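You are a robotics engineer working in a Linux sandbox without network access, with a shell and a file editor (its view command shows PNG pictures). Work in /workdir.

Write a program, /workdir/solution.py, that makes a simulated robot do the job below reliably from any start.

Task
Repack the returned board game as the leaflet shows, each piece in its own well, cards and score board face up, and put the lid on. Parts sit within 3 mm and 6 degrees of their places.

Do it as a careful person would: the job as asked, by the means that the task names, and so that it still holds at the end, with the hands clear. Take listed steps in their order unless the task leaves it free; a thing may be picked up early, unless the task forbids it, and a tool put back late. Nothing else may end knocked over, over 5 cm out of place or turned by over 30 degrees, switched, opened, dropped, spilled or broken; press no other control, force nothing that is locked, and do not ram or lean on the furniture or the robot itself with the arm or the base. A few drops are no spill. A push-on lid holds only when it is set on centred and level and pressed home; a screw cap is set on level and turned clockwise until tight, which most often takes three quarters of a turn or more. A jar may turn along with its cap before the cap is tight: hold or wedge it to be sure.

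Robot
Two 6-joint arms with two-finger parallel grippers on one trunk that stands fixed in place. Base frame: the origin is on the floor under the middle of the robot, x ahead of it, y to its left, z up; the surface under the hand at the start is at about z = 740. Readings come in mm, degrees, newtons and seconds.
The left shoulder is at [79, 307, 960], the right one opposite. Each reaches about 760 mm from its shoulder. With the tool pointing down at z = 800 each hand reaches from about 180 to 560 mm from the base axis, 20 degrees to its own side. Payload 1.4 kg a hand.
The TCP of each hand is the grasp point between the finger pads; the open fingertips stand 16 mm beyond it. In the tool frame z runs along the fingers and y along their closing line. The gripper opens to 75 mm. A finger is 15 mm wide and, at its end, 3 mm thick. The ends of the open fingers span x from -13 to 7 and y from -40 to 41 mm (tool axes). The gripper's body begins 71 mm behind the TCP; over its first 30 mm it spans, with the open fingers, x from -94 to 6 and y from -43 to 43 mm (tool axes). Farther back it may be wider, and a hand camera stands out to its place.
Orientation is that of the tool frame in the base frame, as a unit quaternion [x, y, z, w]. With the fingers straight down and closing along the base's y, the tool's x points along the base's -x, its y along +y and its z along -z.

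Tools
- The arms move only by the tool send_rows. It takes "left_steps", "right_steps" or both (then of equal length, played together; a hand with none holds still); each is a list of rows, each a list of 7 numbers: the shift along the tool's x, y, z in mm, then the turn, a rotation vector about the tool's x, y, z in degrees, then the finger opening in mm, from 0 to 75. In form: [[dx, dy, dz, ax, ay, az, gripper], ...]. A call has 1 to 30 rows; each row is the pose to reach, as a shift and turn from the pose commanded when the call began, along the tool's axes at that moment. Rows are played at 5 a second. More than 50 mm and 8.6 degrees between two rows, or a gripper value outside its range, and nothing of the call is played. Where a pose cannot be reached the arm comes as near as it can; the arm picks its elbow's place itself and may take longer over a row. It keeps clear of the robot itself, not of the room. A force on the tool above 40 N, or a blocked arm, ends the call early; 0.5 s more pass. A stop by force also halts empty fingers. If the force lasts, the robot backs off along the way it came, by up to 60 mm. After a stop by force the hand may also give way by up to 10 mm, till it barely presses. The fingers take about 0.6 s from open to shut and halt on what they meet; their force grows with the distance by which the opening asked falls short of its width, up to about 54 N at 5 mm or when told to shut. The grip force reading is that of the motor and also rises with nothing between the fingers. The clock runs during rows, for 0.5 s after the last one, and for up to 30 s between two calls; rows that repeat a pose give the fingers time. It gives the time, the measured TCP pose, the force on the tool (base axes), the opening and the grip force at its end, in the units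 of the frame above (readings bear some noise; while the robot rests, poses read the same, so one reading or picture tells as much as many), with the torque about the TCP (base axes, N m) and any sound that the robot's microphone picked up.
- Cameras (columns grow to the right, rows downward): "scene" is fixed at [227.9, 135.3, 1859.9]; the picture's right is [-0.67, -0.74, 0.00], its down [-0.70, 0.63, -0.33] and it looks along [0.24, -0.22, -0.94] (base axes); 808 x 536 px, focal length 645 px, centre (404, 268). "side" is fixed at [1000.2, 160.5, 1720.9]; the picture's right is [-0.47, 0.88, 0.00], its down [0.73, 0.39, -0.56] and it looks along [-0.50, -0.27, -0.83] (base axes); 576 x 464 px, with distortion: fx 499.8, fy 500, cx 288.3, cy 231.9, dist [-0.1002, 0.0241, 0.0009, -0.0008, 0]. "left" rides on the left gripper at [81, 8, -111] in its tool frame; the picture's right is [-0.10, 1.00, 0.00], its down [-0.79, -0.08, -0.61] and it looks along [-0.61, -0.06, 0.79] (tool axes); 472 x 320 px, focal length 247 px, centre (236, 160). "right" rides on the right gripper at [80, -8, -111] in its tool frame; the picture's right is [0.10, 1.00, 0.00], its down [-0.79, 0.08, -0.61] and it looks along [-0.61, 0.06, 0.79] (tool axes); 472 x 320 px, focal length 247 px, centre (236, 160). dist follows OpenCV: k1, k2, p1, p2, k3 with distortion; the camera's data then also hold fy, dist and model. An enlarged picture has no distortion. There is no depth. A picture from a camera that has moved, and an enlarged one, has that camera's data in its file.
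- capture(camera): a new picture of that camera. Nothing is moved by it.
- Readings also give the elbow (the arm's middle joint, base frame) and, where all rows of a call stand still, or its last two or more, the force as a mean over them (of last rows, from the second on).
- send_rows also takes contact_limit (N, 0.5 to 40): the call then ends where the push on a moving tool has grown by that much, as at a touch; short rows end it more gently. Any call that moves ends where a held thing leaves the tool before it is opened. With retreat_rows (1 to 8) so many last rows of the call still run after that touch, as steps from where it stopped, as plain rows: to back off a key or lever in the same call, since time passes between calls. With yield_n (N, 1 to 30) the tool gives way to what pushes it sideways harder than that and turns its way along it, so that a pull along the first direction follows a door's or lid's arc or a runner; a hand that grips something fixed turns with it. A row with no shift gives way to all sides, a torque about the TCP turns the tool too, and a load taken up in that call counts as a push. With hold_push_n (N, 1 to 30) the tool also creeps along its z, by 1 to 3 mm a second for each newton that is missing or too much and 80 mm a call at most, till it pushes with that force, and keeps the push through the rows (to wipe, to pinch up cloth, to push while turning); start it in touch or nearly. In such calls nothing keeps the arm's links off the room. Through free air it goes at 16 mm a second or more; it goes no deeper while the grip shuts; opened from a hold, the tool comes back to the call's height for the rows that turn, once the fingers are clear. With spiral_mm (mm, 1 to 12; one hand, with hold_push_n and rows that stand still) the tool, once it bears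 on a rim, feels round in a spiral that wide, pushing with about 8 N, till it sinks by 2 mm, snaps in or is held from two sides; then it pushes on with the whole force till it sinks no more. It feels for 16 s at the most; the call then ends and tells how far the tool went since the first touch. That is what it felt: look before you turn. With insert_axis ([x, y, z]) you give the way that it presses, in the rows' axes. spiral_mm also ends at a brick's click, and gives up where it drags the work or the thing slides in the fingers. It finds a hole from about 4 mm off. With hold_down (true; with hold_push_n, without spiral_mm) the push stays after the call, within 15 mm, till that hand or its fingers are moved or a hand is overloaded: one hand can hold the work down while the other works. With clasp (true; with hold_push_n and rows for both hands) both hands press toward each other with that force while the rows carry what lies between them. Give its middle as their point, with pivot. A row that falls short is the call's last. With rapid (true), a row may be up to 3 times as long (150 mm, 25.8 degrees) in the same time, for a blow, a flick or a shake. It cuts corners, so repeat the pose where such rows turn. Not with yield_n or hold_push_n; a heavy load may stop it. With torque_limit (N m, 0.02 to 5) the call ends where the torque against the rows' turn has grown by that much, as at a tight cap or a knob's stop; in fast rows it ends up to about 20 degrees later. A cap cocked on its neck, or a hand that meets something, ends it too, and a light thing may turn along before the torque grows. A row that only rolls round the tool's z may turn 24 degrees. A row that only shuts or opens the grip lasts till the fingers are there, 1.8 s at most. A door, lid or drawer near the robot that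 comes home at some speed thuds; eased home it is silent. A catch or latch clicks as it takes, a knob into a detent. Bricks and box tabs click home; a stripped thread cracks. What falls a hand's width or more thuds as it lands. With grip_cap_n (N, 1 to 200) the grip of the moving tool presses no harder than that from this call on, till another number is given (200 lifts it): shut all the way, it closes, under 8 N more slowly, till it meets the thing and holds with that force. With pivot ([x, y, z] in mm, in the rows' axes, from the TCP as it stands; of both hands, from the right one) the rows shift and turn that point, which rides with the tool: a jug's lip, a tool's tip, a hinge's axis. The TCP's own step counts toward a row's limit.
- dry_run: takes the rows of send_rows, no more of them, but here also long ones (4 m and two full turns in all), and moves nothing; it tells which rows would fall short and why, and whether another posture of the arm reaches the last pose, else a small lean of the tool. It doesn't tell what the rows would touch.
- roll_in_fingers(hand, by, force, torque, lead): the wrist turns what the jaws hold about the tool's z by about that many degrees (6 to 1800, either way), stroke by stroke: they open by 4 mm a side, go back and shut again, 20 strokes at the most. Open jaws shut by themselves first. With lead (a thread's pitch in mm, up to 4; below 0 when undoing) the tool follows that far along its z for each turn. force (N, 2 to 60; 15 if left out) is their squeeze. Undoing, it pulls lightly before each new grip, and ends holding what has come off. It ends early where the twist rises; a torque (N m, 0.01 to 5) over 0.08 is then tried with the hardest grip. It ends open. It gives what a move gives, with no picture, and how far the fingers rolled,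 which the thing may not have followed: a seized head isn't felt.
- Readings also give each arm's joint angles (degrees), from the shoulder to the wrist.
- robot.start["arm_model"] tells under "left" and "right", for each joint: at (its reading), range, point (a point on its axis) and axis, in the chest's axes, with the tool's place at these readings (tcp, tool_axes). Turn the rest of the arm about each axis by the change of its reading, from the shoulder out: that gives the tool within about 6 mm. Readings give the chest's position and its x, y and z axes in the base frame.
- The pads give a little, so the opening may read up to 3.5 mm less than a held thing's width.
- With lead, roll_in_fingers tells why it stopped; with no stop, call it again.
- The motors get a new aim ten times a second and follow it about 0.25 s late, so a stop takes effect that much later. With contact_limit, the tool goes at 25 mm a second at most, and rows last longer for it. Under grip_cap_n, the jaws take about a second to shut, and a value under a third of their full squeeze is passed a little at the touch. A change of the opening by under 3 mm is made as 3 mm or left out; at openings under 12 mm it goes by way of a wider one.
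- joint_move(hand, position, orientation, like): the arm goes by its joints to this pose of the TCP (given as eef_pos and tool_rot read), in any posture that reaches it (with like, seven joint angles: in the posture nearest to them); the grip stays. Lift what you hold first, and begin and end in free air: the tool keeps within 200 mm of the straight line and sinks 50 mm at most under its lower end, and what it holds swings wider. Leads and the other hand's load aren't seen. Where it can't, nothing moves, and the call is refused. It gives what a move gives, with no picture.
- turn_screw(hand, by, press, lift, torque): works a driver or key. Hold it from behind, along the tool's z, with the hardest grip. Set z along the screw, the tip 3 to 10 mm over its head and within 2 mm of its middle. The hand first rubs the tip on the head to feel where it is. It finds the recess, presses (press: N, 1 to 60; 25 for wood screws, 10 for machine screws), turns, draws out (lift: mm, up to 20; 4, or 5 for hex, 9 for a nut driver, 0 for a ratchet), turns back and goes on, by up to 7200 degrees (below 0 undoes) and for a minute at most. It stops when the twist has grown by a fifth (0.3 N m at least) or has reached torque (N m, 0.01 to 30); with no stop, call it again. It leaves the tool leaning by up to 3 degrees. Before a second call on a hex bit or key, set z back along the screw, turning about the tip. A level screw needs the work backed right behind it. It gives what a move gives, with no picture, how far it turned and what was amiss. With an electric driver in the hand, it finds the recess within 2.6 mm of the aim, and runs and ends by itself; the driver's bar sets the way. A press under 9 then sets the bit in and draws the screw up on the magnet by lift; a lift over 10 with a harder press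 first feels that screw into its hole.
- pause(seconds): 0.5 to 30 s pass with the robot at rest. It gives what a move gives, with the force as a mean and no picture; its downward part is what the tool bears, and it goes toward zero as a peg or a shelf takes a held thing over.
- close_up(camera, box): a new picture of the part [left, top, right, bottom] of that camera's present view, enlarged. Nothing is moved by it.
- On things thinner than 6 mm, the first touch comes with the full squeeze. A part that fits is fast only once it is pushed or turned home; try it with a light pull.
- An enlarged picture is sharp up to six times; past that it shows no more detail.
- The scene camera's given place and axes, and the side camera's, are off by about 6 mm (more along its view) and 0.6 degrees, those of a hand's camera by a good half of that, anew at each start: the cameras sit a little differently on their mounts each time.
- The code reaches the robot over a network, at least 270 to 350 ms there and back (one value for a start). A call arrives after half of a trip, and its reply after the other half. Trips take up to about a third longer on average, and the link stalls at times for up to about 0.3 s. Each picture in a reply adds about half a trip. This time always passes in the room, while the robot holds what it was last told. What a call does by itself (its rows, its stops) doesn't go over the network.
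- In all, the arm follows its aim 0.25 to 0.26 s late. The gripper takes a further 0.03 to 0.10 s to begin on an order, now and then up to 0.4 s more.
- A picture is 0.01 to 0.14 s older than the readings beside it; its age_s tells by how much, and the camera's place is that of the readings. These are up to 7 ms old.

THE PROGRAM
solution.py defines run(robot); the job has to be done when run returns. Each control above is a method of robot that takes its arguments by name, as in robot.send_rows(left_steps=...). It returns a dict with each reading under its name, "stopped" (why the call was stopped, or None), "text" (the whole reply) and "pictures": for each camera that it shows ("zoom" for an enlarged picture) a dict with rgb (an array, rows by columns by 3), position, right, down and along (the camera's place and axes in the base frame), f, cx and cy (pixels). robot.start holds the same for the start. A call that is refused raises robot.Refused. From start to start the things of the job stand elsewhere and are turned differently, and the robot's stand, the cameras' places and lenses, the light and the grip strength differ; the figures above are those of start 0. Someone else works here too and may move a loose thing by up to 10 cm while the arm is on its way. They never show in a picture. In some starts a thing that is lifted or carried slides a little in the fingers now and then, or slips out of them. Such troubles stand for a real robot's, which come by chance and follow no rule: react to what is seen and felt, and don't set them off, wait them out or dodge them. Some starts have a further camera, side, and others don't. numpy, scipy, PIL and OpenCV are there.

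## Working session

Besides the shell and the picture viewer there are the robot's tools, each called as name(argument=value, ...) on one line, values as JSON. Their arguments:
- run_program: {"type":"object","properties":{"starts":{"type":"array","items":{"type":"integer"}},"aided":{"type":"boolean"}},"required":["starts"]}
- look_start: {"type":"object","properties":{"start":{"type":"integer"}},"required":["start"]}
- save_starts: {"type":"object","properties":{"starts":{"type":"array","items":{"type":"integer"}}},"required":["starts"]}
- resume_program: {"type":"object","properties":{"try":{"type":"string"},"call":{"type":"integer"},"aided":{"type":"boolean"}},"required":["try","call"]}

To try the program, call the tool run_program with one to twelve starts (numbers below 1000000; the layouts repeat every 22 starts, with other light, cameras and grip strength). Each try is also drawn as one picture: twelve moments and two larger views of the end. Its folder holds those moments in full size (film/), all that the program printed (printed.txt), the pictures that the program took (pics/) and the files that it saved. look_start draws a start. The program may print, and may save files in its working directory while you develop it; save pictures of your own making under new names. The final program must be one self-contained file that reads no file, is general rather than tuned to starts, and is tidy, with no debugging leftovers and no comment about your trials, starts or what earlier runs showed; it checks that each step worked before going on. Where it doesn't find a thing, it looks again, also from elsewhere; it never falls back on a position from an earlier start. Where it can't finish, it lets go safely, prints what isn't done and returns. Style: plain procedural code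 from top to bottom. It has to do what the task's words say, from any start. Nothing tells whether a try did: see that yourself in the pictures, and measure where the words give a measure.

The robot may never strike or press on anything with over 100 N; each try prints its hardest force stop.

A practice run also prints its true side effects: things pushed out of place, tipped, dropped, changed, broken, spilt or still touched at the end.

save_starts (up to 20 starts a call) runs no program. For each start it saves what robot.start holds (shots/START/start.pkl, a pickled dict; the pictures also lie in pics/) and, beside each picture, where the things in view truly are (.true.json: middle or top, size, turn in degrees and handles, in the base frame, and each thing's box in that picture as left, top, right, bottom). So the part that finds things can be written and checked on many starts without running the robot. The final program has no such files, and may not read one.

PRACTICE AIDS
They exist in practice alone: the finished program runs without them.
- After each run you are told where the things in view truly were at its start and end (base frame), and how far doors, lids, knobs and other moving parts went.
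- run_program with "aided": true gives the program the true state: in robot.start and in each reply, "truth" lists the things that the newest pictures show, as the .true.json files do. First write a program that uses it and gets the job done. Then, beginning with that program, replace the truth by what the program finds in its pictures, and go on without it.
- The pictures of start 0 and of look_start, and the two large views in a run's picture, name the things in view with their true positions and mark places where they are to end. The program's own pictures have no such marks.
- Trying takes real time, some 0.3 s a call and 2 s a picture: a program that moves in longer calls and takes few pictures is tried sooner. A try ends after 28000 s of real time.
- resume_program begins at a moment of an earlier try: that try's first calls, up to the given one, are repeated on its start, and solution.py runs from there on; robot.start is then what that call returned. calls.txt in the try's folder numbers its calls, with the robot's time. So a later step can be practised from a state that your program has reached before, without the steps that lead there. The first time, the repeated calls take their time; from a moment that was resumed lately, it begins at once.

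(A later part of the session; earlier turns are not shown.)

View /workdir/v/a.png

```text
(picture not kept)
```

```bash
cd /workdir && cat src/p4_sight.py
```

```text
# ---------------------------------------------------------------- pictures

# Hue and its tolerance in degrees, and the saturations between which a colour comes to count.
COLOURS = {"red": (-10, 22, 0.2, 0.4), "orange": (-58, 16, 0.15, 0.35), "yellow": (-85, 13, 0.3, 0.55),
           "tan": (-68, 24, 0.1, 0.22), "green": (-147, 22, 0.4, 0.56), "teal": (160, 26, 0.15, 0.3),
           "blue": (136, 24, 0.2, 0.4), "purple": (61, 32, 0.07, 0.2)}
MAT_TINT, MAT_FROM_WHITE = np.array([-0.15, -0.29]), np.array([-0.21, -0.16])
# How red, green and blue change outwards across each kind of edge of the box.
BOX_CUES = np.array([[0.5, 0.5, 0], [-0.8, 0, 0.3], [-0.8, 0, 0.3], [0.7, 0.3, -0.6], [0.7, 0.3, -0.8]])


def chroma(rgb):
    logs = np.log(rgb + 8)
    return logs[..., ::2] - logs[..., 1:2]


def likeness(view, rgb, colour):
    """How much each pixel looks like a colour, from 0 to 1."""
    from_mat = chroma(rgb) - view.tint
    tone = from_mat + MAT_FROM_WHITE
    saturation, level = norm(tone, axis=-1), rgb[..., 1] / view.level
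    if colour == "mat":
        return ramp(norm(from_mat, axis=-1), 0.2, 0.11)
    if colour == "mint":
        pale = ramp(norm(tone - 1.4 * MAT_FROM_WHITE, axis=-1), 0.26, 0.18) * ramp(level, 1.1, 1.22)
        return np.maximum(pale, likeness(view, rgb, "green"))
    if colour == "white":
        return ramp(saturation, 0.24, 0.16) * ramp(level, 1.05, 1.3)
    if colour == "grey":
        return ramp(saturation, 0.22, 0.14) * ramp(level, 0.2, 0.35)
    if colour == "dark":
        return ramp(saturation, 0.4, 0.25) * ramp(level, 0.75, 0.55) * ramp(norm(from_mat, axis=-1), 0.08, 0.16)
    hue, tolerance, faint, clear = COLOURS[colour]
    off = np.abs(wrapped(np.arctan2(tone[..., 1], tone[..., 0]) - hue * DEG)) / DEG
    return ramp(saturation, faint, clear) * ramp(off, 1.4 * tolerance, 0.8 * tolerance)


def new_view(w, camera, picture):
    rgb = cv2.GaussianBlur(np.asarray(picture["rgb"], np.float32), (0, 0), 0.7)
    view = Record(camera=camera, rgb=rgb, f=picture["f"], centre=np.array([picture["cx"], picture["cy"]]),
                  size=np.array(rgb.shape[1::-1]), joints=None)
    if camera in HANDS:
        joints = joints_for(camera, picture_pose(picture) @ inv(w.arms[camera].mount))
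        view.joints = joints if np.isfinite(joints).all() else w.arms[camera].joints
        note_joints(w, camera, view.joints)
    sample = rgb[::4, ::4]
    tones = chroma(sample)
    mat = (norm(tones - MAT_TINT, axis=-1) < 0.17) & (sample[..., 1] > 50)
    if mat.mean() > 0.15:
        w.tints[camera] = np.median(tones[mat], 0), np.median(sample[mat, 1])
    view.tint, view.level = w.tints.get(camera, (MAT_TINT, 125.0))
    return view


def take_view(w, camera):
    return new_view(w, camera, w.robot.capture(camera=camera)["pictures"][camera])


def project(view, points):
    """Pixels of points given in the camera's frame."""
    return view.centre + view.f * points[..., :2] / np.maximum(points[..., 2:], 5)


def take_close_view(w, camera, points, margin):
    """An enlarged picture of the points and a margin in mm around them."""
    first = w.robot.start["pictures"][camera]
    size = np.array(first["rgb"].shape[1::-1])
    local = carry(inv(camera_belief(w, camera)[0]), points)
    pixels = project(Record(f=first["f"], centre=np.array([first["cx"], first["cy"]])), local)
    low, high = np.clip(pixels.min(0), 0, size), np.clip(pixels.max(0), 0, size)
    share = max(1 / 6, ((high - low + 2 * margin * first["f"] / max(local[:, 2].mean(), 50)) / size).max())
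    if share > 0.85:
        return take_view(w, camera)
    corner = np.clip((low + high - share * size) / 2, 0, size * (1 - share))
    reply = w.robot.close_up(camera=camera, box=np.r_[corner, corner + share * size].tolist())
    return new_view(w, camera, reply["pictures"]["zoom"])


def view_of(w, camera, thing, margin=8.0):
    return take_close_view(w, camera, carry(pose_of(w, thing), np.vstack([p for p, _ in thing.parts])), margin)


def sample(view, pixels):
    flat = (pixels.reshape(len(pixels), -1, 2) - 0.5).astype(np.float32)
    rgb = cv2.remap(view.rgb, flat, None, cv2.INTER_LINEAR, borderMode=cv2.BORDER_REPLICATE)
    return rgb.reshape(pixels.shape[:-1] + (3,))


def hull(pixels):
    """The indices of the corners of a convex outline, and the outward normals of its sides."""
    order = cv2.convexHull(pixels.astype(np.float32), returnPoints=False).ravel()
    sides = np.roll(pixels[order], -1, 0) - pixels[order]
    return order, sides[:, ::-1] * (1, -1) / (norm(sides, axis=1)[:, None] + 1e-9)


def outside(pixels, outline):
    """How far pixels lie outside the convex outline of other pixels; below 0 inside it."""
    order, normals = hull(outline)
    return (pixels @ normals.T - (outline[order] * normals).sum(1)).max(-1)


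def hand_outlines(w, view):
    """The outlines of the hands and arms that may hide something in a picture."""
    to_camera = inv(camera_belief(w, view.camera)[0])
    outlines = []
    for hand, arm in w.arms.items():
        if hand == view.camera or not (arm.parked or view.camera in HANDS):
            pieces = hand_pieces(arm.width)
            if hand != view.camera:
                links = inv(tool_at(hand, arm.joints)) @ link_poses(hand, arm.joints)
                pieces += [block(140, 120, 220) + (-56, 0, -210), block(100, 40, 40) + (50, 0, -118),
                           carry(links[1], block(80, 100, 330) + (0, 0, 132)),
                           carry(links[2], block(320, 80, 90) + (122, 0, 50))]
            outlines += [project(view, carry(to_camera @ tool_pose(w, hand), piece)) for piece in pieces]
    return outlines


def in_sight(view, pixels, outlines, margin):
    free = ((pixels > margin) & (pixels < view.size - margin)).all(-1)
    for outline in outlines:
        free &= outside(pixels, outline) > margin
    return free


def solids_of(w, things):
    """The blocks that make up things, as pairs of a pose and half sizes."""
    return [(pose @ shift(*middle), half) for thing in things if thing.found
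            for pose in [pose_of(w, thing)] for middle, half in thing.solids]


def blocked(points, eye, solids):
    """Which points are hidden from an eye by solids."""
    hidden = np.zeros(len(points), bool)
    for pose, half in solids:
        local = carry(inv(pose), np.vstack([points, eye]))
        ray = local[-1] - local[:-1] + 1e-9
        a, b = (0.2 - half - local[:-1]) / ray, (half - 0.2 - local[:-1]) / ray
        enter, leave = np.minimum(a, b).max(1), np.maximum(a, b).min(1)
        hidden |= (leave > np.maximum(enter, 0)) & (enter < 1)
    return hidden


# ---------------------------------------------------------------- matching coloured shapes

def match(w, view, thing, poses, reach, facing=False, from_above=False, ground="mat"):
    """Slides a thing's coloured shape over a picture, level or facing the camera, by up to reach.

    The poses share one place. Gives the best few pairs of a score from 0 to 1 and a pose.
    """
    camera = camera_belief(w, view.camera)[0]
    plane = shift(*poses[0][:3, 3])
    if facing:
        plane[:3, :3] = camera[:3, :3]
    else:
        plane[2, 3] = extent(thing, poses[0])[1][2] - thing.size.min() / 5
    eye = np.array([0, 0, 1e5]) if from_above else (inv(plane) @ camera)[:3, 3]
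    cell = np.sqrt(thing.size[:2].prod()) / (9 if from_above else 24)
    cell = min(cell, 6.0 if from_above else 2.5)
    marks = [(points, colour) for points, colour in thing.marks if np.ptp(points[:, 0]) > 3 * cell]
    # Much else is grey, so a grey part tells only against the mat, and with the coloured part beside it.
    pale = any(colour == "grey" for _, colour in thing.parts)
    colours = [colour for colour in dict.fromkeys(colour for _, colour in thing.parts + marks)
               if colour and not (pale and colour == "grey" and ground != "mat")]
    shapes = []
    for pose in poses:
        parts = sorted(thing.parts, key=lambda part: -norm(carry(pose, part[0]).mean(0) - camera[:3, 3]))
        local = [(carry(inv(plane) @ pose, points), colour) for points, colour in parts + marks]
        shapes.append([((eye + (p - eye) * eye[2] / (eye[2] - p[:, 2:]))[:, :2] / cell, colour) for p, colour in local])
    gap, ring = (1.5, 3.5) if from_above else (1, 5)
    half = int(min(max(np.abs(p).max() for shape in shapes for p, _ in shape), 120) + ring + 1)
    moves = (np.broadcast_to(reach, 2) / cell).astype(int) + 1
    grid = np.meshgrid(*[np.arange(-half - m, half + m + 1) * cell for m in moves], [0.0])
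    points = carry(inv(camera) @ plane, np.stack(grid, -1)[:, :, 0])
    pixels = project(view, points)
    seen = in_sight(view, pixels, hand_outlines(w, view), 1) & (points[..., 2] > 20)
    if from_above:
        rgb = sample(view, pixels)
        view = Record(tint=view.tint, level=cv2.medianBlur(rgb[..., 1].astype(np.uint8), 41) + 1.0)
    else:
        blur = 0.4 * cell * view.f / norm(eye)
        rgb = sample(Record(rgb=cv2.GaussianBlur(view.rgb, (0, 0), blur)), pixels)
    glare = 0.5 * likeness(view, rgb, "white")
    layers = [likeness(view, rgb, colour) for colour in colours]
    backdrop = (1 - np.max(layers, 0)) * (likeness(view, rgb, "mat") if ground == "mat" else 1)
    layers = [np.maximum(layer, glare) for layer in layers]

    def total(layer, mask):
        return cv2.matchTemplate((layer * seen).astype(np.float32), mask.astype(np.float32), cv2.TM_CCORR)

    scores = []
    for shape in shapes:
        labels = np.zeros((2 * half + 1, 2 * half + 1), np.uint8)
        for outline, colour in shape:
            corners = cv2.convexHull(np.round((outline + half) * 16).astype(np.int32))
            if colour:
                cv2.fillConvexPoly(labels, corners, 1 + colours.index(colour) if colour in colours else 255, shift=4)
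            else:
                labels[(cv2.fillConvexPoly(labels * 0, corners, 1, shift=4) > 0) & (labels == 0)] = 255
        body = (labels > 0) & (labels < 255)
        distance = cv2.distanceTransform((labels == 0).astype(np.uint8), cv2.DIST_L2, 3)
        rim = (distance > gap) & (distance <= ring)
        inner = sum(total(layer, labels == 1 + k) for k, layer in enumerate(layers))
        if pale:
            area = np.maximum(total(1, labels == 1), 0.5 * np.sum(labels == 1))
            inner *= ramp((total(layers[0], labels == 1) + 2) / (area + 2), 0, 0.4)
        scores.append(inner / np.maximum(total(1, body), 0.4 * body.sum() + 1)
                      * total(backdrop, rim) / np.maximum(total(1, rim), 0.3 * rim.sum()))
    best, which = np.max(scores, 0), np.argmax(scores, 0)
    matches = []
    for _ in range(4):
        row, column = np.unravel_index(best.argmax(), best.shape)
        move = plane[:3, :2] @ (np.array([column, row]) - moves) * cell
        matches.append((float(best[row, column]), shift(*move) @ poses[which[row, column]]))
        cv2.circle(best, (int(column), int(row)), int(thing.size[:2].min() / cell), 0, -1)
    return matches


# ---------------------------------------------------------------- fitting edges

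def shows_top(view, pose, pixels_per_mm=2):
    """Whether a picture shows the print on a thing's top clearly."""
    distance = norm(pose[:3, 3])
    return view.f > pixels_per_mm * distance and -pose[:3, 2] @ pose[:3, 3] > 0.45 * distance


def outline_points(view, thing, pose):
    """Points on a thing's outline in its own frame, their outward normals in the picture, and their parts."""
    outlines = [project(view, carry(pose, points)) for points, _ in thing.parts + thing.lines]
    sharp = shows_top(view, pose, 2 if thing.size.max() < 100 else 0.8)
    if thing.die:
        # Glare may wash the pips out.
        rgb = sample(view, project(view, carry(pose, BETWEEN_PIPS))[None])
        sharp = sharp and (likeness(view, rgb, "red") + likeness(view, rgb, "mat")).mean() > 0.3
    spacing = max(2.0, 0.06 * np.sqrt(thing.size[:2].prod()) * view.f / max(norm(pose[:3, 3]), 120) / 2)
    found = []
    for k, ((points, colour), outline) in enumerate(zip(thing.parts + thing.lines * int(sharp), outlines)):
        if colour is None:
            continue
        order, normals = hull(outline)
        ahead = np.roll(order, -1)
        ends = np.r_[0, np.cumsum(norm(outline[ahead] - outline[order], axis=1))]
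        places = np.interp(np.linspace(0, ends[-1], int(np.clip(ends[-1] / spacing, 8, 500)), endpoint=False) + 0.5,
                           ends, np.arange(len(ends)))
        side = np.minimum(places.astype(int), len(order) - 1)
        samples = points[order[side]] + (places - side)[:, None] * (points[ahead[side]] - points[order[side]])
        pixels, keep = project(view, carry(pose, samples)), np.ones(len(samples), bool)
        if thing.die and thing.holder and len(thing.lines) > 3 and sharp:
            keep &= samples[:, 2] > 6
        for j, (other, other_colour) in enumerate(thing.parts):
            nearer = norm(carry(pose, other).mean(0)) < norm(carry(pose, points).mean(0))
            if j != k < len(thing.parts) and (nearer or other_colour == colour):
                keep &= outside(pixels, outlines[j]) > -0.3
        found.append((samples[keep], normals[side[keep]], np.full(keep.sum(), k)))
    return [np.concatenate(column) for column in zip(*found)]


def box_points(view, box, pose):
    """The same for the edges of the box that stand out from where it is seen, with their kinds."""
    eye, points, out, kinds = inv(pose)[:3, 3], box.edges[:, :3], box.edges[:, 3:], box.kinds
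    facing = ((eye - points) * out).sum(1) > 0
    keep = np.where((kinds == 1) | (kinds == 3), ~facing, facing | (kinds == 0))
    behind = points + (points - eye) * ((BOX_TOP - INSERT_TOP) / max(eye[2] - BOX_TOP, 1))
    keep &= (kinds != 2) | (np.abs(behind[:, :2]) < (BOX_X - 4, BOX_Y - 4)).all(1)
    keep &= ~blocked(points, eye, [(shift(*middle), half) for middle, half in box.solids])
    points, out = points[keep], out[keep]
    pixels = project(view, carry(pose, points))
    along = project(view, carry(pose, points + 0.5 * np.cross((0, 0, 1), out))) - pixels
    normals = along[:, ::-1] * (1, -1) / (norm(along, axis=1)[:, None] + 1e-9)
    normals *= np.sign(((project(view, carry(pose, points + 0.5 * out)) - pixels) * normals).sum(1))[:, None]
    return points, normals, kinds[keep]


def edge_offsets(view, thing, pixels, normals, kinds, reach):
    """How far along its normal each point's edge lies, and how clear that edge is, from 0 to 1."""
    places = np.arange(-reach - 3, reach + 3.01, 0.5)
    line = pixels[:, None] + places[:, None] * normals[:, None]
    across = (normals[:, ::-1] * (1, -1))[:, None]
    profile = sum(sample(view, line + k * across) for k in (-1, 0, 1)) / 3
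    inner, outer = profile[:, 4:-8] + 12, profile[:, 8:-4] + 12
    change, places = 2 * (outer - inner) / (outer + inner), places[6:-6]
    if thing.name == "box":
        strength = (change * BOX_CUES[kinds][:, None]).sum(-1)
    else:
        colours = np.array([colour for _, colour in thing.parts + thing.lines])[kinds]
        own, printed = np.zeros(profile.shape[:2]), colours == "white"
        for colour in set(colours):
            own[colours == colour] = likeness(view, profile[colours == colour], colour)
        for colour in {colour for _, colour in thing.marks} | ({"white"} if thing.name else set()):
            own = np.maximum(own, 0.6 * likeness(view, profile, colour))
        gate = np.clip(own[:, :-12] - own[:, 12:], 0, 1)
        strength = norm(change - 0.6 * change.mean(-1, keepdims=True), axis=-1) * (0.2 + 0.8 * gate)
        within, beyond = inner.min(-1), outer.min(-1)
        whiteness = ramp(within / inner.max(-1), 0.35, 0.6)
        strength[printed] = (2 * (within - beyond) / (within + beyond) * whiteness)[printed]
    rows = np.arange(len(pixels))
    rank = np.minimum(strength, 0.3 + 0.2 * strength) * np.exp(-0.5 * (places / reach) ** 2)
    at = np.clip(rank.argmax(1), 1, len(places) - 2)
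    clear = ramp(strength[rows, at], 0.04, 0.18)
    slope = ((outer - inner) * (change / (outer + inner))[rows, at][:, None]).sum(-1)
    for _ in range(4):
        at = np.clip(at - 1 + np.argmax([slope[rows, at + k] for k in (-1, 0, 1)], 0), 1, len(places) - 2)
    before, peak, after = (slope[rows, at + k] for k in (-1, 0, 1))
    crest = np.clip(0.5 * (before - after) / np.minimum(before - 2 * peak + after, -1e-9), -1, 1)
    return places[at] + 0.5 * crest, clear


def fit(w, view, thing, start=None, reach=2.5, need=0.45, surprise=np.inf):
    """Fits a thing's edges to a picture, looking up to reach mm aside, and gives the share that fits.

    The filter learns from it if that share is as large as needed. A fit that lies more spreads from what
    was expected than the surprise allows counts as none. The thing's support is the number of points that fit.
    """
    camera, by_camera = camera_belief(w, view.camera)
    world, by_thing = belief(w, thing.name, thing.holder)
    expected = inv(camera) @ world
    slope = by_thing - adjoint(inv(expected)) @ by_camera
    prior = slope @ w.cov @ slope.T + np.diag(spread(0.08, 0.05) ** 2)
    pose = expected if start is None else inv(camera) @ start
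    scale = view.f / max(norm(pose[:3, 3]), 120)
    outlines = hand_outlines(w, view) if thing.name else []
    solids = solids_of(w, [other for other in w.things if other is not thing and thing.name])
    tolerance, stride = max(1.0, 0.3 * scale), max(1.0, scale / 4)
    for pixels_aside in np.geomspace(max(reach * scale, 4), max(0.6 * scale, 2.5), 5):
        points, normals, kinds = (box_points if thing.name == "box" else outline_points)(view, thing, pose)
        local = carry(pose, points)
        pixels = project(view, local)
        keep = in_sight(view, pixels, outlines, max(3, scale)) & (local[:, 2] > 20)
        keep &= ~blocked(carry(camera, local), camera[:3, 3], solids)
        if thing.name == "lid":
            # Its lower edge does not show against the walls of the box, which have the same colour.
            walls = solids_of(w, [w.box])[1:]
            keep &= (points[:, 2] > 1 - LID_SIZE[2] / 2) | ~blocked(carry(camera, 2 * local), camera[:3, 3], walls)
        if keep.sum() < 12:
            thing.support = 0
            return 0.0
        points, normals, pixels, kinds = points[keep], normals[keep], pixels[keep], kinds[keep]
        offsets, clear = edge_offsets(view, thing, pixels, normals * stride, kinds, pixels_aside / stride)
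        targets, bias = (pixels * normals).sum(1) + offsets * stride, 0
        for _ in range(3):
            local = carry(pose, points)
            errors = targets - (project(view, local) * normals).sum(1)
            pull = np.c_[normals, -(normals * local[:, :2]).sum(1) / local[:, 2]] * view.f / local[:, 2:] @ pose[:3, :3]
            rows = np.c_[pull, np.cross(points, pull)]
            weights = clear / (1 + (4 * (errors - bias) / pixels_aside) ** 2)
            weights = weights * min(1, 40 / len(points)) / (0.4 * tolerance) ** 2
            # Glare and blur shift all edges of one kind alike, so such a shift says little about the pose.
            members = (kinds[:, None] == np.arange(kinds.max() + 1)) * weights[:, None]
            means = (members / (members.sum(0) + (0.4 * tolerance) ** -2)).T
            bias, telling = (means @ errors)[kinds], (rows - (means @ rows)[kinds]).T * weights
            information, away = telling @ rows, as_step(inv(expected) @ pose)
            pose = pose @ as_pose(np.linalg.solve(information + inv(prior), telling @ errors - inv(prior) @ away))
    errors -= bias
    step = as_step(inv(expected) @ pose)
    thing.support = np.sum((np.abs(errors) < tolerance) & (clear > 0.3)) * (step @ inv(prior) @ step < surprise ** 2)
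    share = thing.support / len(points)
    dbg_fit(w, view, thing, locals())  #DBG
    if share >= need:
        learn(w, slope, prior, step, information)
    return share
```

```bash
cd /workdir && cat src/p2_things.py src/p3_belief.py
```

```text
# ---------------------------------------------------------------- the game

BOX_X, BOX_Y, BOX_TOP, WALL = 110.0, 75.0, 48.0, 2.0
INSERT_TOP, FENCE_TOP, WELL_GAP = 22.0, 45.0, 1.2
LID_SIZE = np.array([226.0, 156, 32])
EVERY_WAY, LYING, UPSIDE_DOWN = turn(Z, around(24)), turn(Y, 90 * DEG), turn(Y, 180 * DEG)
PIP_SPOTS = np.array([(4.14 * i, 4.14 * j, 9) for i in (-1, 0, 1) for j in (-1, 0, 1)])
BETWEEN_PIPS = PIP_SPOTS[[0, 2, 6, 8]] * (0.5, 0.5, 1)


def block(x, y, z, rounding=0.0):
    """The corner points of a block about the origin."""
    corners = np.array([(i, j, k) for i in (-1, 1) for j in (-1, 1) for k in (-1, 1)])
    if not rounding:
        return corners * (x / 2, y / 2, z / 2)
    ways = np.array([(i, j, k) for i in range(3) for j in range(3) for k in range(3)][1:], float)
    ways = np.unique(np.round(ways / norm(ways, axis=1)[:, None], 3), axis=0)
    return (corners[:, None] * (np.array([x, y, z]) / 2 - rounding + rounding * ways)).reshape(-1, 3)


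def lathe(profile):
    """The points of a round body, from pairs of radius and height."""
    angles = around(40)
    return np.vstack([np.c_[r * np.cos(angles), r * np.sin(angles), np.full(40, z)] for r, z in profile])


def new_thing(name, size, parts, **more):
    """Parts are convex and make the outline; marks are flat colours, and lines printed frames, on top of them.

    Rests are the ways in which the thing lies on a table, turns the ways in which it looks the same.
    A grip is the tool's pose in the thing's frame with the width between the pads. The swivel tells by how many
    degrees the thing may tip sideways between the pads.
    """
    size = np.array(size, float)
    thing = Record(name=name, size=size, parts=parts, marks=[], lines=[], solids=[(np.zeros(3), size / 2)],
                   rests=[shift(z=size[2] / 2)], turns=np.eye(4)[None], grips=[], seat=None, rim=INSERT_TOP,
                   die=False, swivel=0.7, found=False, holder=None, packed=False, perched=False, doubted=False,
                   width=0, tries=0, failures=0, support=0)
    thing.__dict__.update(more)
    thing.round = len(thing.turns) >= len(EVERY_WAY)
    return thing


def grips(height, widths, tilts=(-20, -10, 0, 10, 20, 32, 42, 49, 54.5, 58.5)):
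    """Grips with the pads at a height, for each pair of yaw and width and each tilt."""
    return [(shift(z=height) @ turn(Z, yaw * DEG) @ turn(Y, -tilt * DEG) @ DOWN @ shift(*-PAD), width)
            for yaw, width in widths for tilt in tilts]


def lying_grips(height, width, tilts):
    """Grips on a round thing that lies on its side, with the pads just above its axis."""
    return [(shift(-2.7) @ pose, width) for pose, width in grips(height, [(0, width)], tilts)]


def new_cards(colour, x):
    return new_thing(colour + " card pack", (66, 45, 18), [(block(66, 45, 18, 0.8), colour)], seat=shift(x, 32, 23),
                     lines=[(block(60.2, 39.2, 3.6, 1.8) * (1, 1, 0) + (0, 0, 9), "white")],
                     turns=turn(Z, around(2)), grips=grips(5, [(0, 45), (90, 66)]))


def new_tub():
    parts = [(lathe([(18, 5.6), (18, 11.8), (16.8, 13)]), "yellow"),
             (lathe([(17, -13), (17.8, -12), (17.8, 5.6)]), "grey")]
    from_below = [(UPSIDE_DOWN @ pose, width) for pose, width in grips(7, [(0, 36)], (0, 30, 55))]
    return new_thing("tub", (36, 36, 26), parts, seat=shift(78, 32, 19), turns=EVERY_WAY,
                     rests=[shift(z=13), raised(LYING, 18), raised(UPSIDE_DOWN, 13)],
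                     grips=grips(9.5, [(0, 36)]) + lying_grips(2, 36, (66, 90, 114, 135)) + from_below)


def new_timer():
    caps = [(lathe([(11, 28 * s), (11, 34.3 * s), (10.3, 35 * s)]), "mint") for s in (1, -1)]
    sideways = lying_grips(0, 21, (70, 80, 90, 100, 110, 122, 134, 144))
    return new_thing("timer", (22, 22, 70), caps + [(lathe([(10, -28), (10, 28)]), None)],
                     rests=[shift(z=35), raised(LYING, 11)], seat=shift(62, -17, 21) @ LYING,
                     turns=np.concatenate([EVERY_WAY, EVERY_WAY @ UPSIDE_DOWN]),
                     grips=grips(0, [(0, 21)], (54, 58)) + grips(20, [(0, 21)]) + sideways)


def pips(spots):
    return [(lathe([(1.62, 0)]) + spot, "white") for spot in spots]


def new_die(name, x):
    return new_thing(name, (18, 18, 18), [(block(18, 18, 18, 1.7), "red")], seat=shift(x, -50, 22),
                     turns=turn(Z, around(4)), grips=grips(6, [(0, 18)]),
                     marks=pips(PIP_SPOTS[::2]), die=True)


def new_pawn(colour, x):
    head = [(7 * np.sin(a), 8.6 - 7.4 * np.cos(a)) for a in np.linspace(0.3, np.pi, 12)]
    profiles = [[(8.8, -16), (9, -12), (8.4, -10.5), (6.4, -7)], [(6.4, -7), (5.1, -3)], [(5.1, -3), (4.4, 4)], head]
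    from_below = [(UPSIDE_DOWN @ pose, width) for pose, width in grips(13, [(0, 18)], (-15, 0, 20, 42, 55))]
    return new_thing(colour + " pawn", (18, 18, 32), [(lathe(p), colour) for p in profiles], seat=shift(x, -43, 21),
                     rests=[shift(z=16), raised(turn(Y, 96 * DEG), 7.6)], turns=EVERY_WAY, swivel=9,
                     grips=grips(9, [(0, 14)]) + lying_grips(8.6, 14, (67, 80, 96, 112, 128, 144)) + from_below)


def new_board():
    stripes = [(block(184, 7, 0) + (0, y, 6), colour)
               for y, colour in ((15, "red"), (5, "yellow"), (-5, "green"), (-15, "blue"))]
    return new_thing("score board", (200, 50, 12), [(block(200, 50, 12, 1.4), "tan")], marks=stripes,
                     lines=[stripes[0], stripes[3]], seat=shift(0, 32, 38), rim=FENCE_TOP,
                     grips=grips(3.5, [(0, 50), (180, 50)]))


def new_lid():
    marks = [(block(226, 84, 0) + (0, 36, 16), "tan"), (block(226, 72, 0) + (0, -42, 16), "teal")]
    return new_thing("lid", LID_SIZE, [(block(*LID_SIZE), "teal"), (block(226, 156, 0) + (0, 0, 16), "tan")],
                     marks=marks, seat=shift(z=BOX_TOP + WALL - LID_SIZE[2] / 2), rim=BOX_TOP)


def box_walls(thickness):
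    """The blocks that stand above the insert: the walls, made thick outwards, and the fence of the score board."""
    half, walls = thickness / 2, []
    for s in (1, -1):
        walls += [((s * (BOX_X - WALL + half), 0, BOX_TOP / 2), (half, BOX_Y, BOX_TOP / 2)),
                  ((0, s * (BOX_Y - WALL + half), BOX_TOP / 2), (BOX_X, half, BOX_TOP / 2)),
                  ((s * 104, 32, 34), (3, 31, 12)),
                  ((s * 98, 3.8, 34), (8, 2.6, 12)), ((s * 98, 60.2, 34), (8, 2.6, 12))]
    return np.array(walls, float)


def new_box():
    """The box's frame lies in the middle of its floor, y towards the wells of the cards."""
    insert = np.array([(0, 0, INSERT_TOP / 2), (BOX_X - WALL, BOX_Y - WALL, INSERT_TOP / 2)])
    shell = block(2 * BOX_X, 2 * BOX_Y, BOX_TOP) + (0, 0, BOX_TOP / 2)
    walls = [(x, s * (BOX_Y - 1), 0) for s in (1, -1) for x in (-60, 0, 60)]
    walls += [(s * (BOX_X - 1), -35, 90) for s in (1, -1)]
    pinches = [(shift(x, y) @ pose, width) for x, y, yaw in walls
               for pose, width in grips(38, [(yaw, WALL), (yaw + 180, WALL)], (-15, 0, 15, 30, 45))]
    return new_thing("box", (2 * BOX_X, 2 * BOX_Y, BOX_TOP), [(shell, "teal")], rests=[np.eye(4)], grips=pinches,
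                     solids=[insert, *box_walls(WALL)])


def new_pieces():
    """What goes into the box, in the leaflet's order."""
    pawns = [new_pawn(colour, x) for colour, x in (("green", -85), ("red", -54), ("blue", -23), ("yellow", 8))]
    return [new_cards("orange", -64), new_cards("purple", 14), new_tub(), new_timer(),
            new_die("first die", 46), new_die("second die", 82), *pawns, new_board()]


def nearest_turn(thing, pose, like):
    """Of the poses in which a thing looks just as it does at one, that which is turned most like another."""
    poses = pose @ thing.turns
    return poses[np.argmax((poses[:, :3, :3] * like[:3, :3]).sum((1, 2)))]


def extent(thing, pose):
    """The least and the greatest coordinates of a thing at a pose."""
    points = carry(pose, np.vstack([points for points, _ in thing.parts]))
    return points.min(0), points.max(0)


def rectangle_edge(x, y, z, half_x, half_y):
    """Points round a level rectangle, each with its outward direction."""
    rows = []
    for out, along, depth, length in (((1, 0), (0, 1), half_x, half_y), ((0, 1), (1, 0), half_y, half_x)):
        places = np.linspace(3 - length, length - 3, int(length / 2) + 1)
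        rows += [(x + s * depth * out[0] + t * along[0], y + s * depth * out[1] + t * along[1], z,
                  s * out[0], s * out[1], 0) for s in (1, -1) for t in places]
    return np.array(rows)


def box_edges(pieces):
    """Edge points of the box, and their kinds: 0 a well's rim, 1 the wall's foot inside,
    2 and 3 the wall's top inside and outside, 4 the wall's foot outside."""
    wells = []
    for piece in pieces[:-1]:
        low, high = extent(piece, piece.seat)
        (x, y, _), (half_x, half_y, _) = (low + high) / 2, (high - low) / 2 + WELL_GAP
        if piece.round and piece.seat[2, 2] > 0.5:
            angles = around(int(2 * half_x) + 4)
            out = np.c_[np.cos(angles), np.sin(angles), 0 * angles]
            wells.append(np.c_[out * half_x + (x, y, INSERT_TOP), out])
        else:
            wells.append(rectangle_edge(x, y, INSERT_TOP, half_x, half_y))
    groups = [np.vstack(wells)] + [rectangle_edge(0, 0, z, BOX_X - inset, BOX_Y - inset)
                                   for z, inset in ((INSERT_TOP, WALL), (BOX_TOP, WALL), (BOX_TOP, 0), (0, 0))]
    return np.vstack(groups), np.concatenate([np.full(len(group), k) for k, group in enumerate(groups)])


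# ---------------------------------------------------------------- what is known
# One Kalman filter holds the errors of the arms and the cameras and the poses of the things.

OFFSET_SPREAD = np.array([1, 1, 1, 3, 3, 3]) * DEG
SAG = np.array([0, 0.07, 0.07, 0.7, 0.7, 0.3]) * DEG
LASH = np.array([0.15, 0.06, 0.03, 0.05, 0.09, 0.05]) * DEG
PLAY_SPREAD = np.array([0.11, 0.08, 0.08, 0.13, 0.13, 0.13]) * DEG


def spread(mm, degrees):
    return np.r_[np.broadcast_to(mm, 3), np.broadcast_to(degrees, 3) * DEG]


def flat_spread(mm, degrees):
    """The doubt about a thing that lies on the table."""
    return spread((mm, mm, 0.2), (0.1, 0.1, degrees))


def add_unknown(w, name, value, doubt):
    w.value[name], w.index[name] = value, slice(len(w.cov), len(w.cov) + 6)
    w.cov = block_diag(w.cov, np.diag(doubt ** 2))


def picture_pose(picture):
    pose = shift(*picture["position"])
    axes = np.stack([picture["right"], picture["down"], picture["along"]], 1)
    pose[:3, :3] = Rotation.from_matrix(axes).as_matrix()
    return pose


def read_pose(reply, hand):
    pose = shift(*reply[hand + "_eef_pos"])
    pose[:3, :3] = Rotation.from_quat(reply[hand + "_tool_rot"]).as_matrix()
    return pose


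def new_world(robot):
    w = Record(robot=robot, value={}, index={}, cov=np.zeros((0, 0)), arms={}, tints={}, box=new_box(),
               lid=new_lid(), pieces=new_pieces(), leaflet=None, overview=None, work_yaw=None,
               calibrated=False, clasped=False)
    w.things = [w.box, w.lid] + w.pieces
    w.box.edges, w.box.kinds = box_edges(w.pieces)
    w.box.marks = [(block(2 * (BOX_X - WALL), 2 * (BOX_Y - WALL), 0) + (0, 0, INSERT_TOP), "grey")]
    pictures = robot.start["pictures"]
    for hand in HANDS:
        pose = read_pose(robot.start, hand)
        mount = inv(pose) @ picture_pose(pictures[hand])
        w.arms[hand] = Record(command=pose, joints=joints_for(hand, pose), mount=mount, opening=75.0,
                              width=robot.start[hand + "_gripper_width"], lead=np.zeros(6), extra=np.zeros(6),
                              parked=False)
        add_unknown(w, hand + " offset", np.zeros(6), OFFSET_SPREAD)
        add_unknown(w, hand + " sag", SAG.copy(), 0.6 * SAG + 1e-6)
        add_unknown(w, hand + " lash", LASH.copy(), np.full(6, 0.06 * DEG))
        add_unknown(w, hand + " base", shift(*shoulder(hand)), spread(4, 0.5))
        add_unknown(w, hand + " play", np.zeros(6), PLAY_SPREAD)
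        add_unknown(w, hand + " bend", np.zeros(6), np.zeros(6))
        add_unknown(w, hand, mount, spread(4, 0.4))
    add_unknown(w, "scene", picture_pose(pictures["scene"]), spread((5, 5, 8), 0.6))
    for thing in w.things:
        add_unknown(w, thing.name, np.eye(4), np.ones(6))
    w.first_cov = w.cov.copy()
    return w


def note_joints(w, hand, joints):
    """Takes in a new reading; the more a joint has turned, the less is known of its play."""
    arm, at = w.arms[hand], w.index[hand + " play"]
    keep = 0.97 * np.exp(-np.abs(joints - arm.joints) / (0.8 * DEG))
    arm.lead = np.clip(arm.lead + (joints - arm.joints) / (0.2 * DEG), -1, 1)
    arm.joints = joints
    w.value[hand + " play"] *= keep
    w.cov[at] *= keep[:, None]
    w.cov[:, at] *= keep
    w.cov[at, at] += np.diag((1 - keep ** 2) * PLAY_SPREAD ** 2)


def joint_error(w, hand, joints):
    return w.value[hand + " offset"] + w.value[hand + " sag"] * weight_torques(hand, joints)


def tool_belief(w, hand):
    """The tool's true pose, and how it changes with the unknowns."""
    read, lead = w.arms[hand].joints, w.arms[hand].lead
    loose = w.value[hand + " play"] + w.value[hand + " bend"] - w.value[hand + " lash"] * lead
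    poses = link_poses(hand, read + joint_error(w, hand, read) + loose)
    by_joint = np.stack([adjoint(inv(poses[-1]) @ pose)[:, 3 + axis] for pose, axis in zip(poses, JOINT_AXES)], 1)
    by_joint *= joint_signs(hand)
    slope = np.zeros((6, len(w.cov)))
    for name in (" offset", " play", " bend"):
        slope[:, w.index[hand + name]] = by_joint
    slope[:, w.index[hand + " sag"]] = by_joint * weight_torques(hand, read)
    slope[:, w.index[hand + " lash"]] = -by_joint * lead
    from_base = shift(*-shoulder(hand)) @ poses[-1]
    slope[:, w.index[hand + " base"]] = adjoint(inv(from_base))
    return w.value[hand + " base"] @ from_base, slope


def belief(w, name, holder):
    """The pose of a camera or thing, which may ride on a hand, and how it changes with the unknowns."""
    base, slope = tool_belief(w, holder) if holder else (np.eye(4), np.zeros((6, len(w.cov))))
    if name is None:
        return base, slope
    slope = adjoint(inv(w.value[name])) @ slope
    slope[:, w.index[name]] += np.eye(6)
    return base @ w.value[name], slope


def tool_pose(w, hand):
    return tool_belief(w, hand)[0]


def camera_belief(w, camera):
    return belief(w, camera, camera if camera in HANDS else None)


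def pose_of(w, thing):
    return belief(w, thing.name, thing.holder)[0] if thing.holder else w.value[thing.name]


def loosen(w, thing, doubt):
    """Adds doubt about a thing's pose: along the base's axes, or about the pads along the axes of its holder."""
    pose, at = w.value[thing.name], w.index[thing.name]
    inward = adjoint(inv(pose) @ shift(*(PAD if thing.holder else pose[:3, 3])))
    inward[5] *= 0.01 if thing.round else 1
    w.cov[at, at] += inward @ np.diag(doubt ** 2) @ inward.T


def forget(w, name, doubt=np.zeros(6)):
    at = w.index[name]
    w.cov[at] = w.cov[:, at] = 0
    w.cov[at, at] = np.diag(doubt ** 2)


def suppose(w, thing, pose, doubt, holder=None):
    """Forgets what was known of a thing and takes it to be at a pose."""
    forget(w, thing.name)
    w.value[thing.name] = inv(tool_pose(w, holder)) @ pose if holder else pose.copy()
    thing.found, thing.holder = True, holder
    loosen(w, thing, doubt)


def learn(w, slope, prior, step, information):
    """Takes in a fitted step of a relative pose, with the information that the picture gave on it."""
    weight = inv(prior)
    gain = w.cov @ slope.T
    change = gain @ weight @ step
    w.cov -= gain @ (weight - weight @ inv(information + weight) @ weight) @ gain.T
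    w.cov = (w.cov + w.cov.T) / 2
    for name, at in w.index.items():
        value = w.value[name]
        w.value[name] = value + change[at] if value.ndim == 1 else value @ as_pose(change[at])
```

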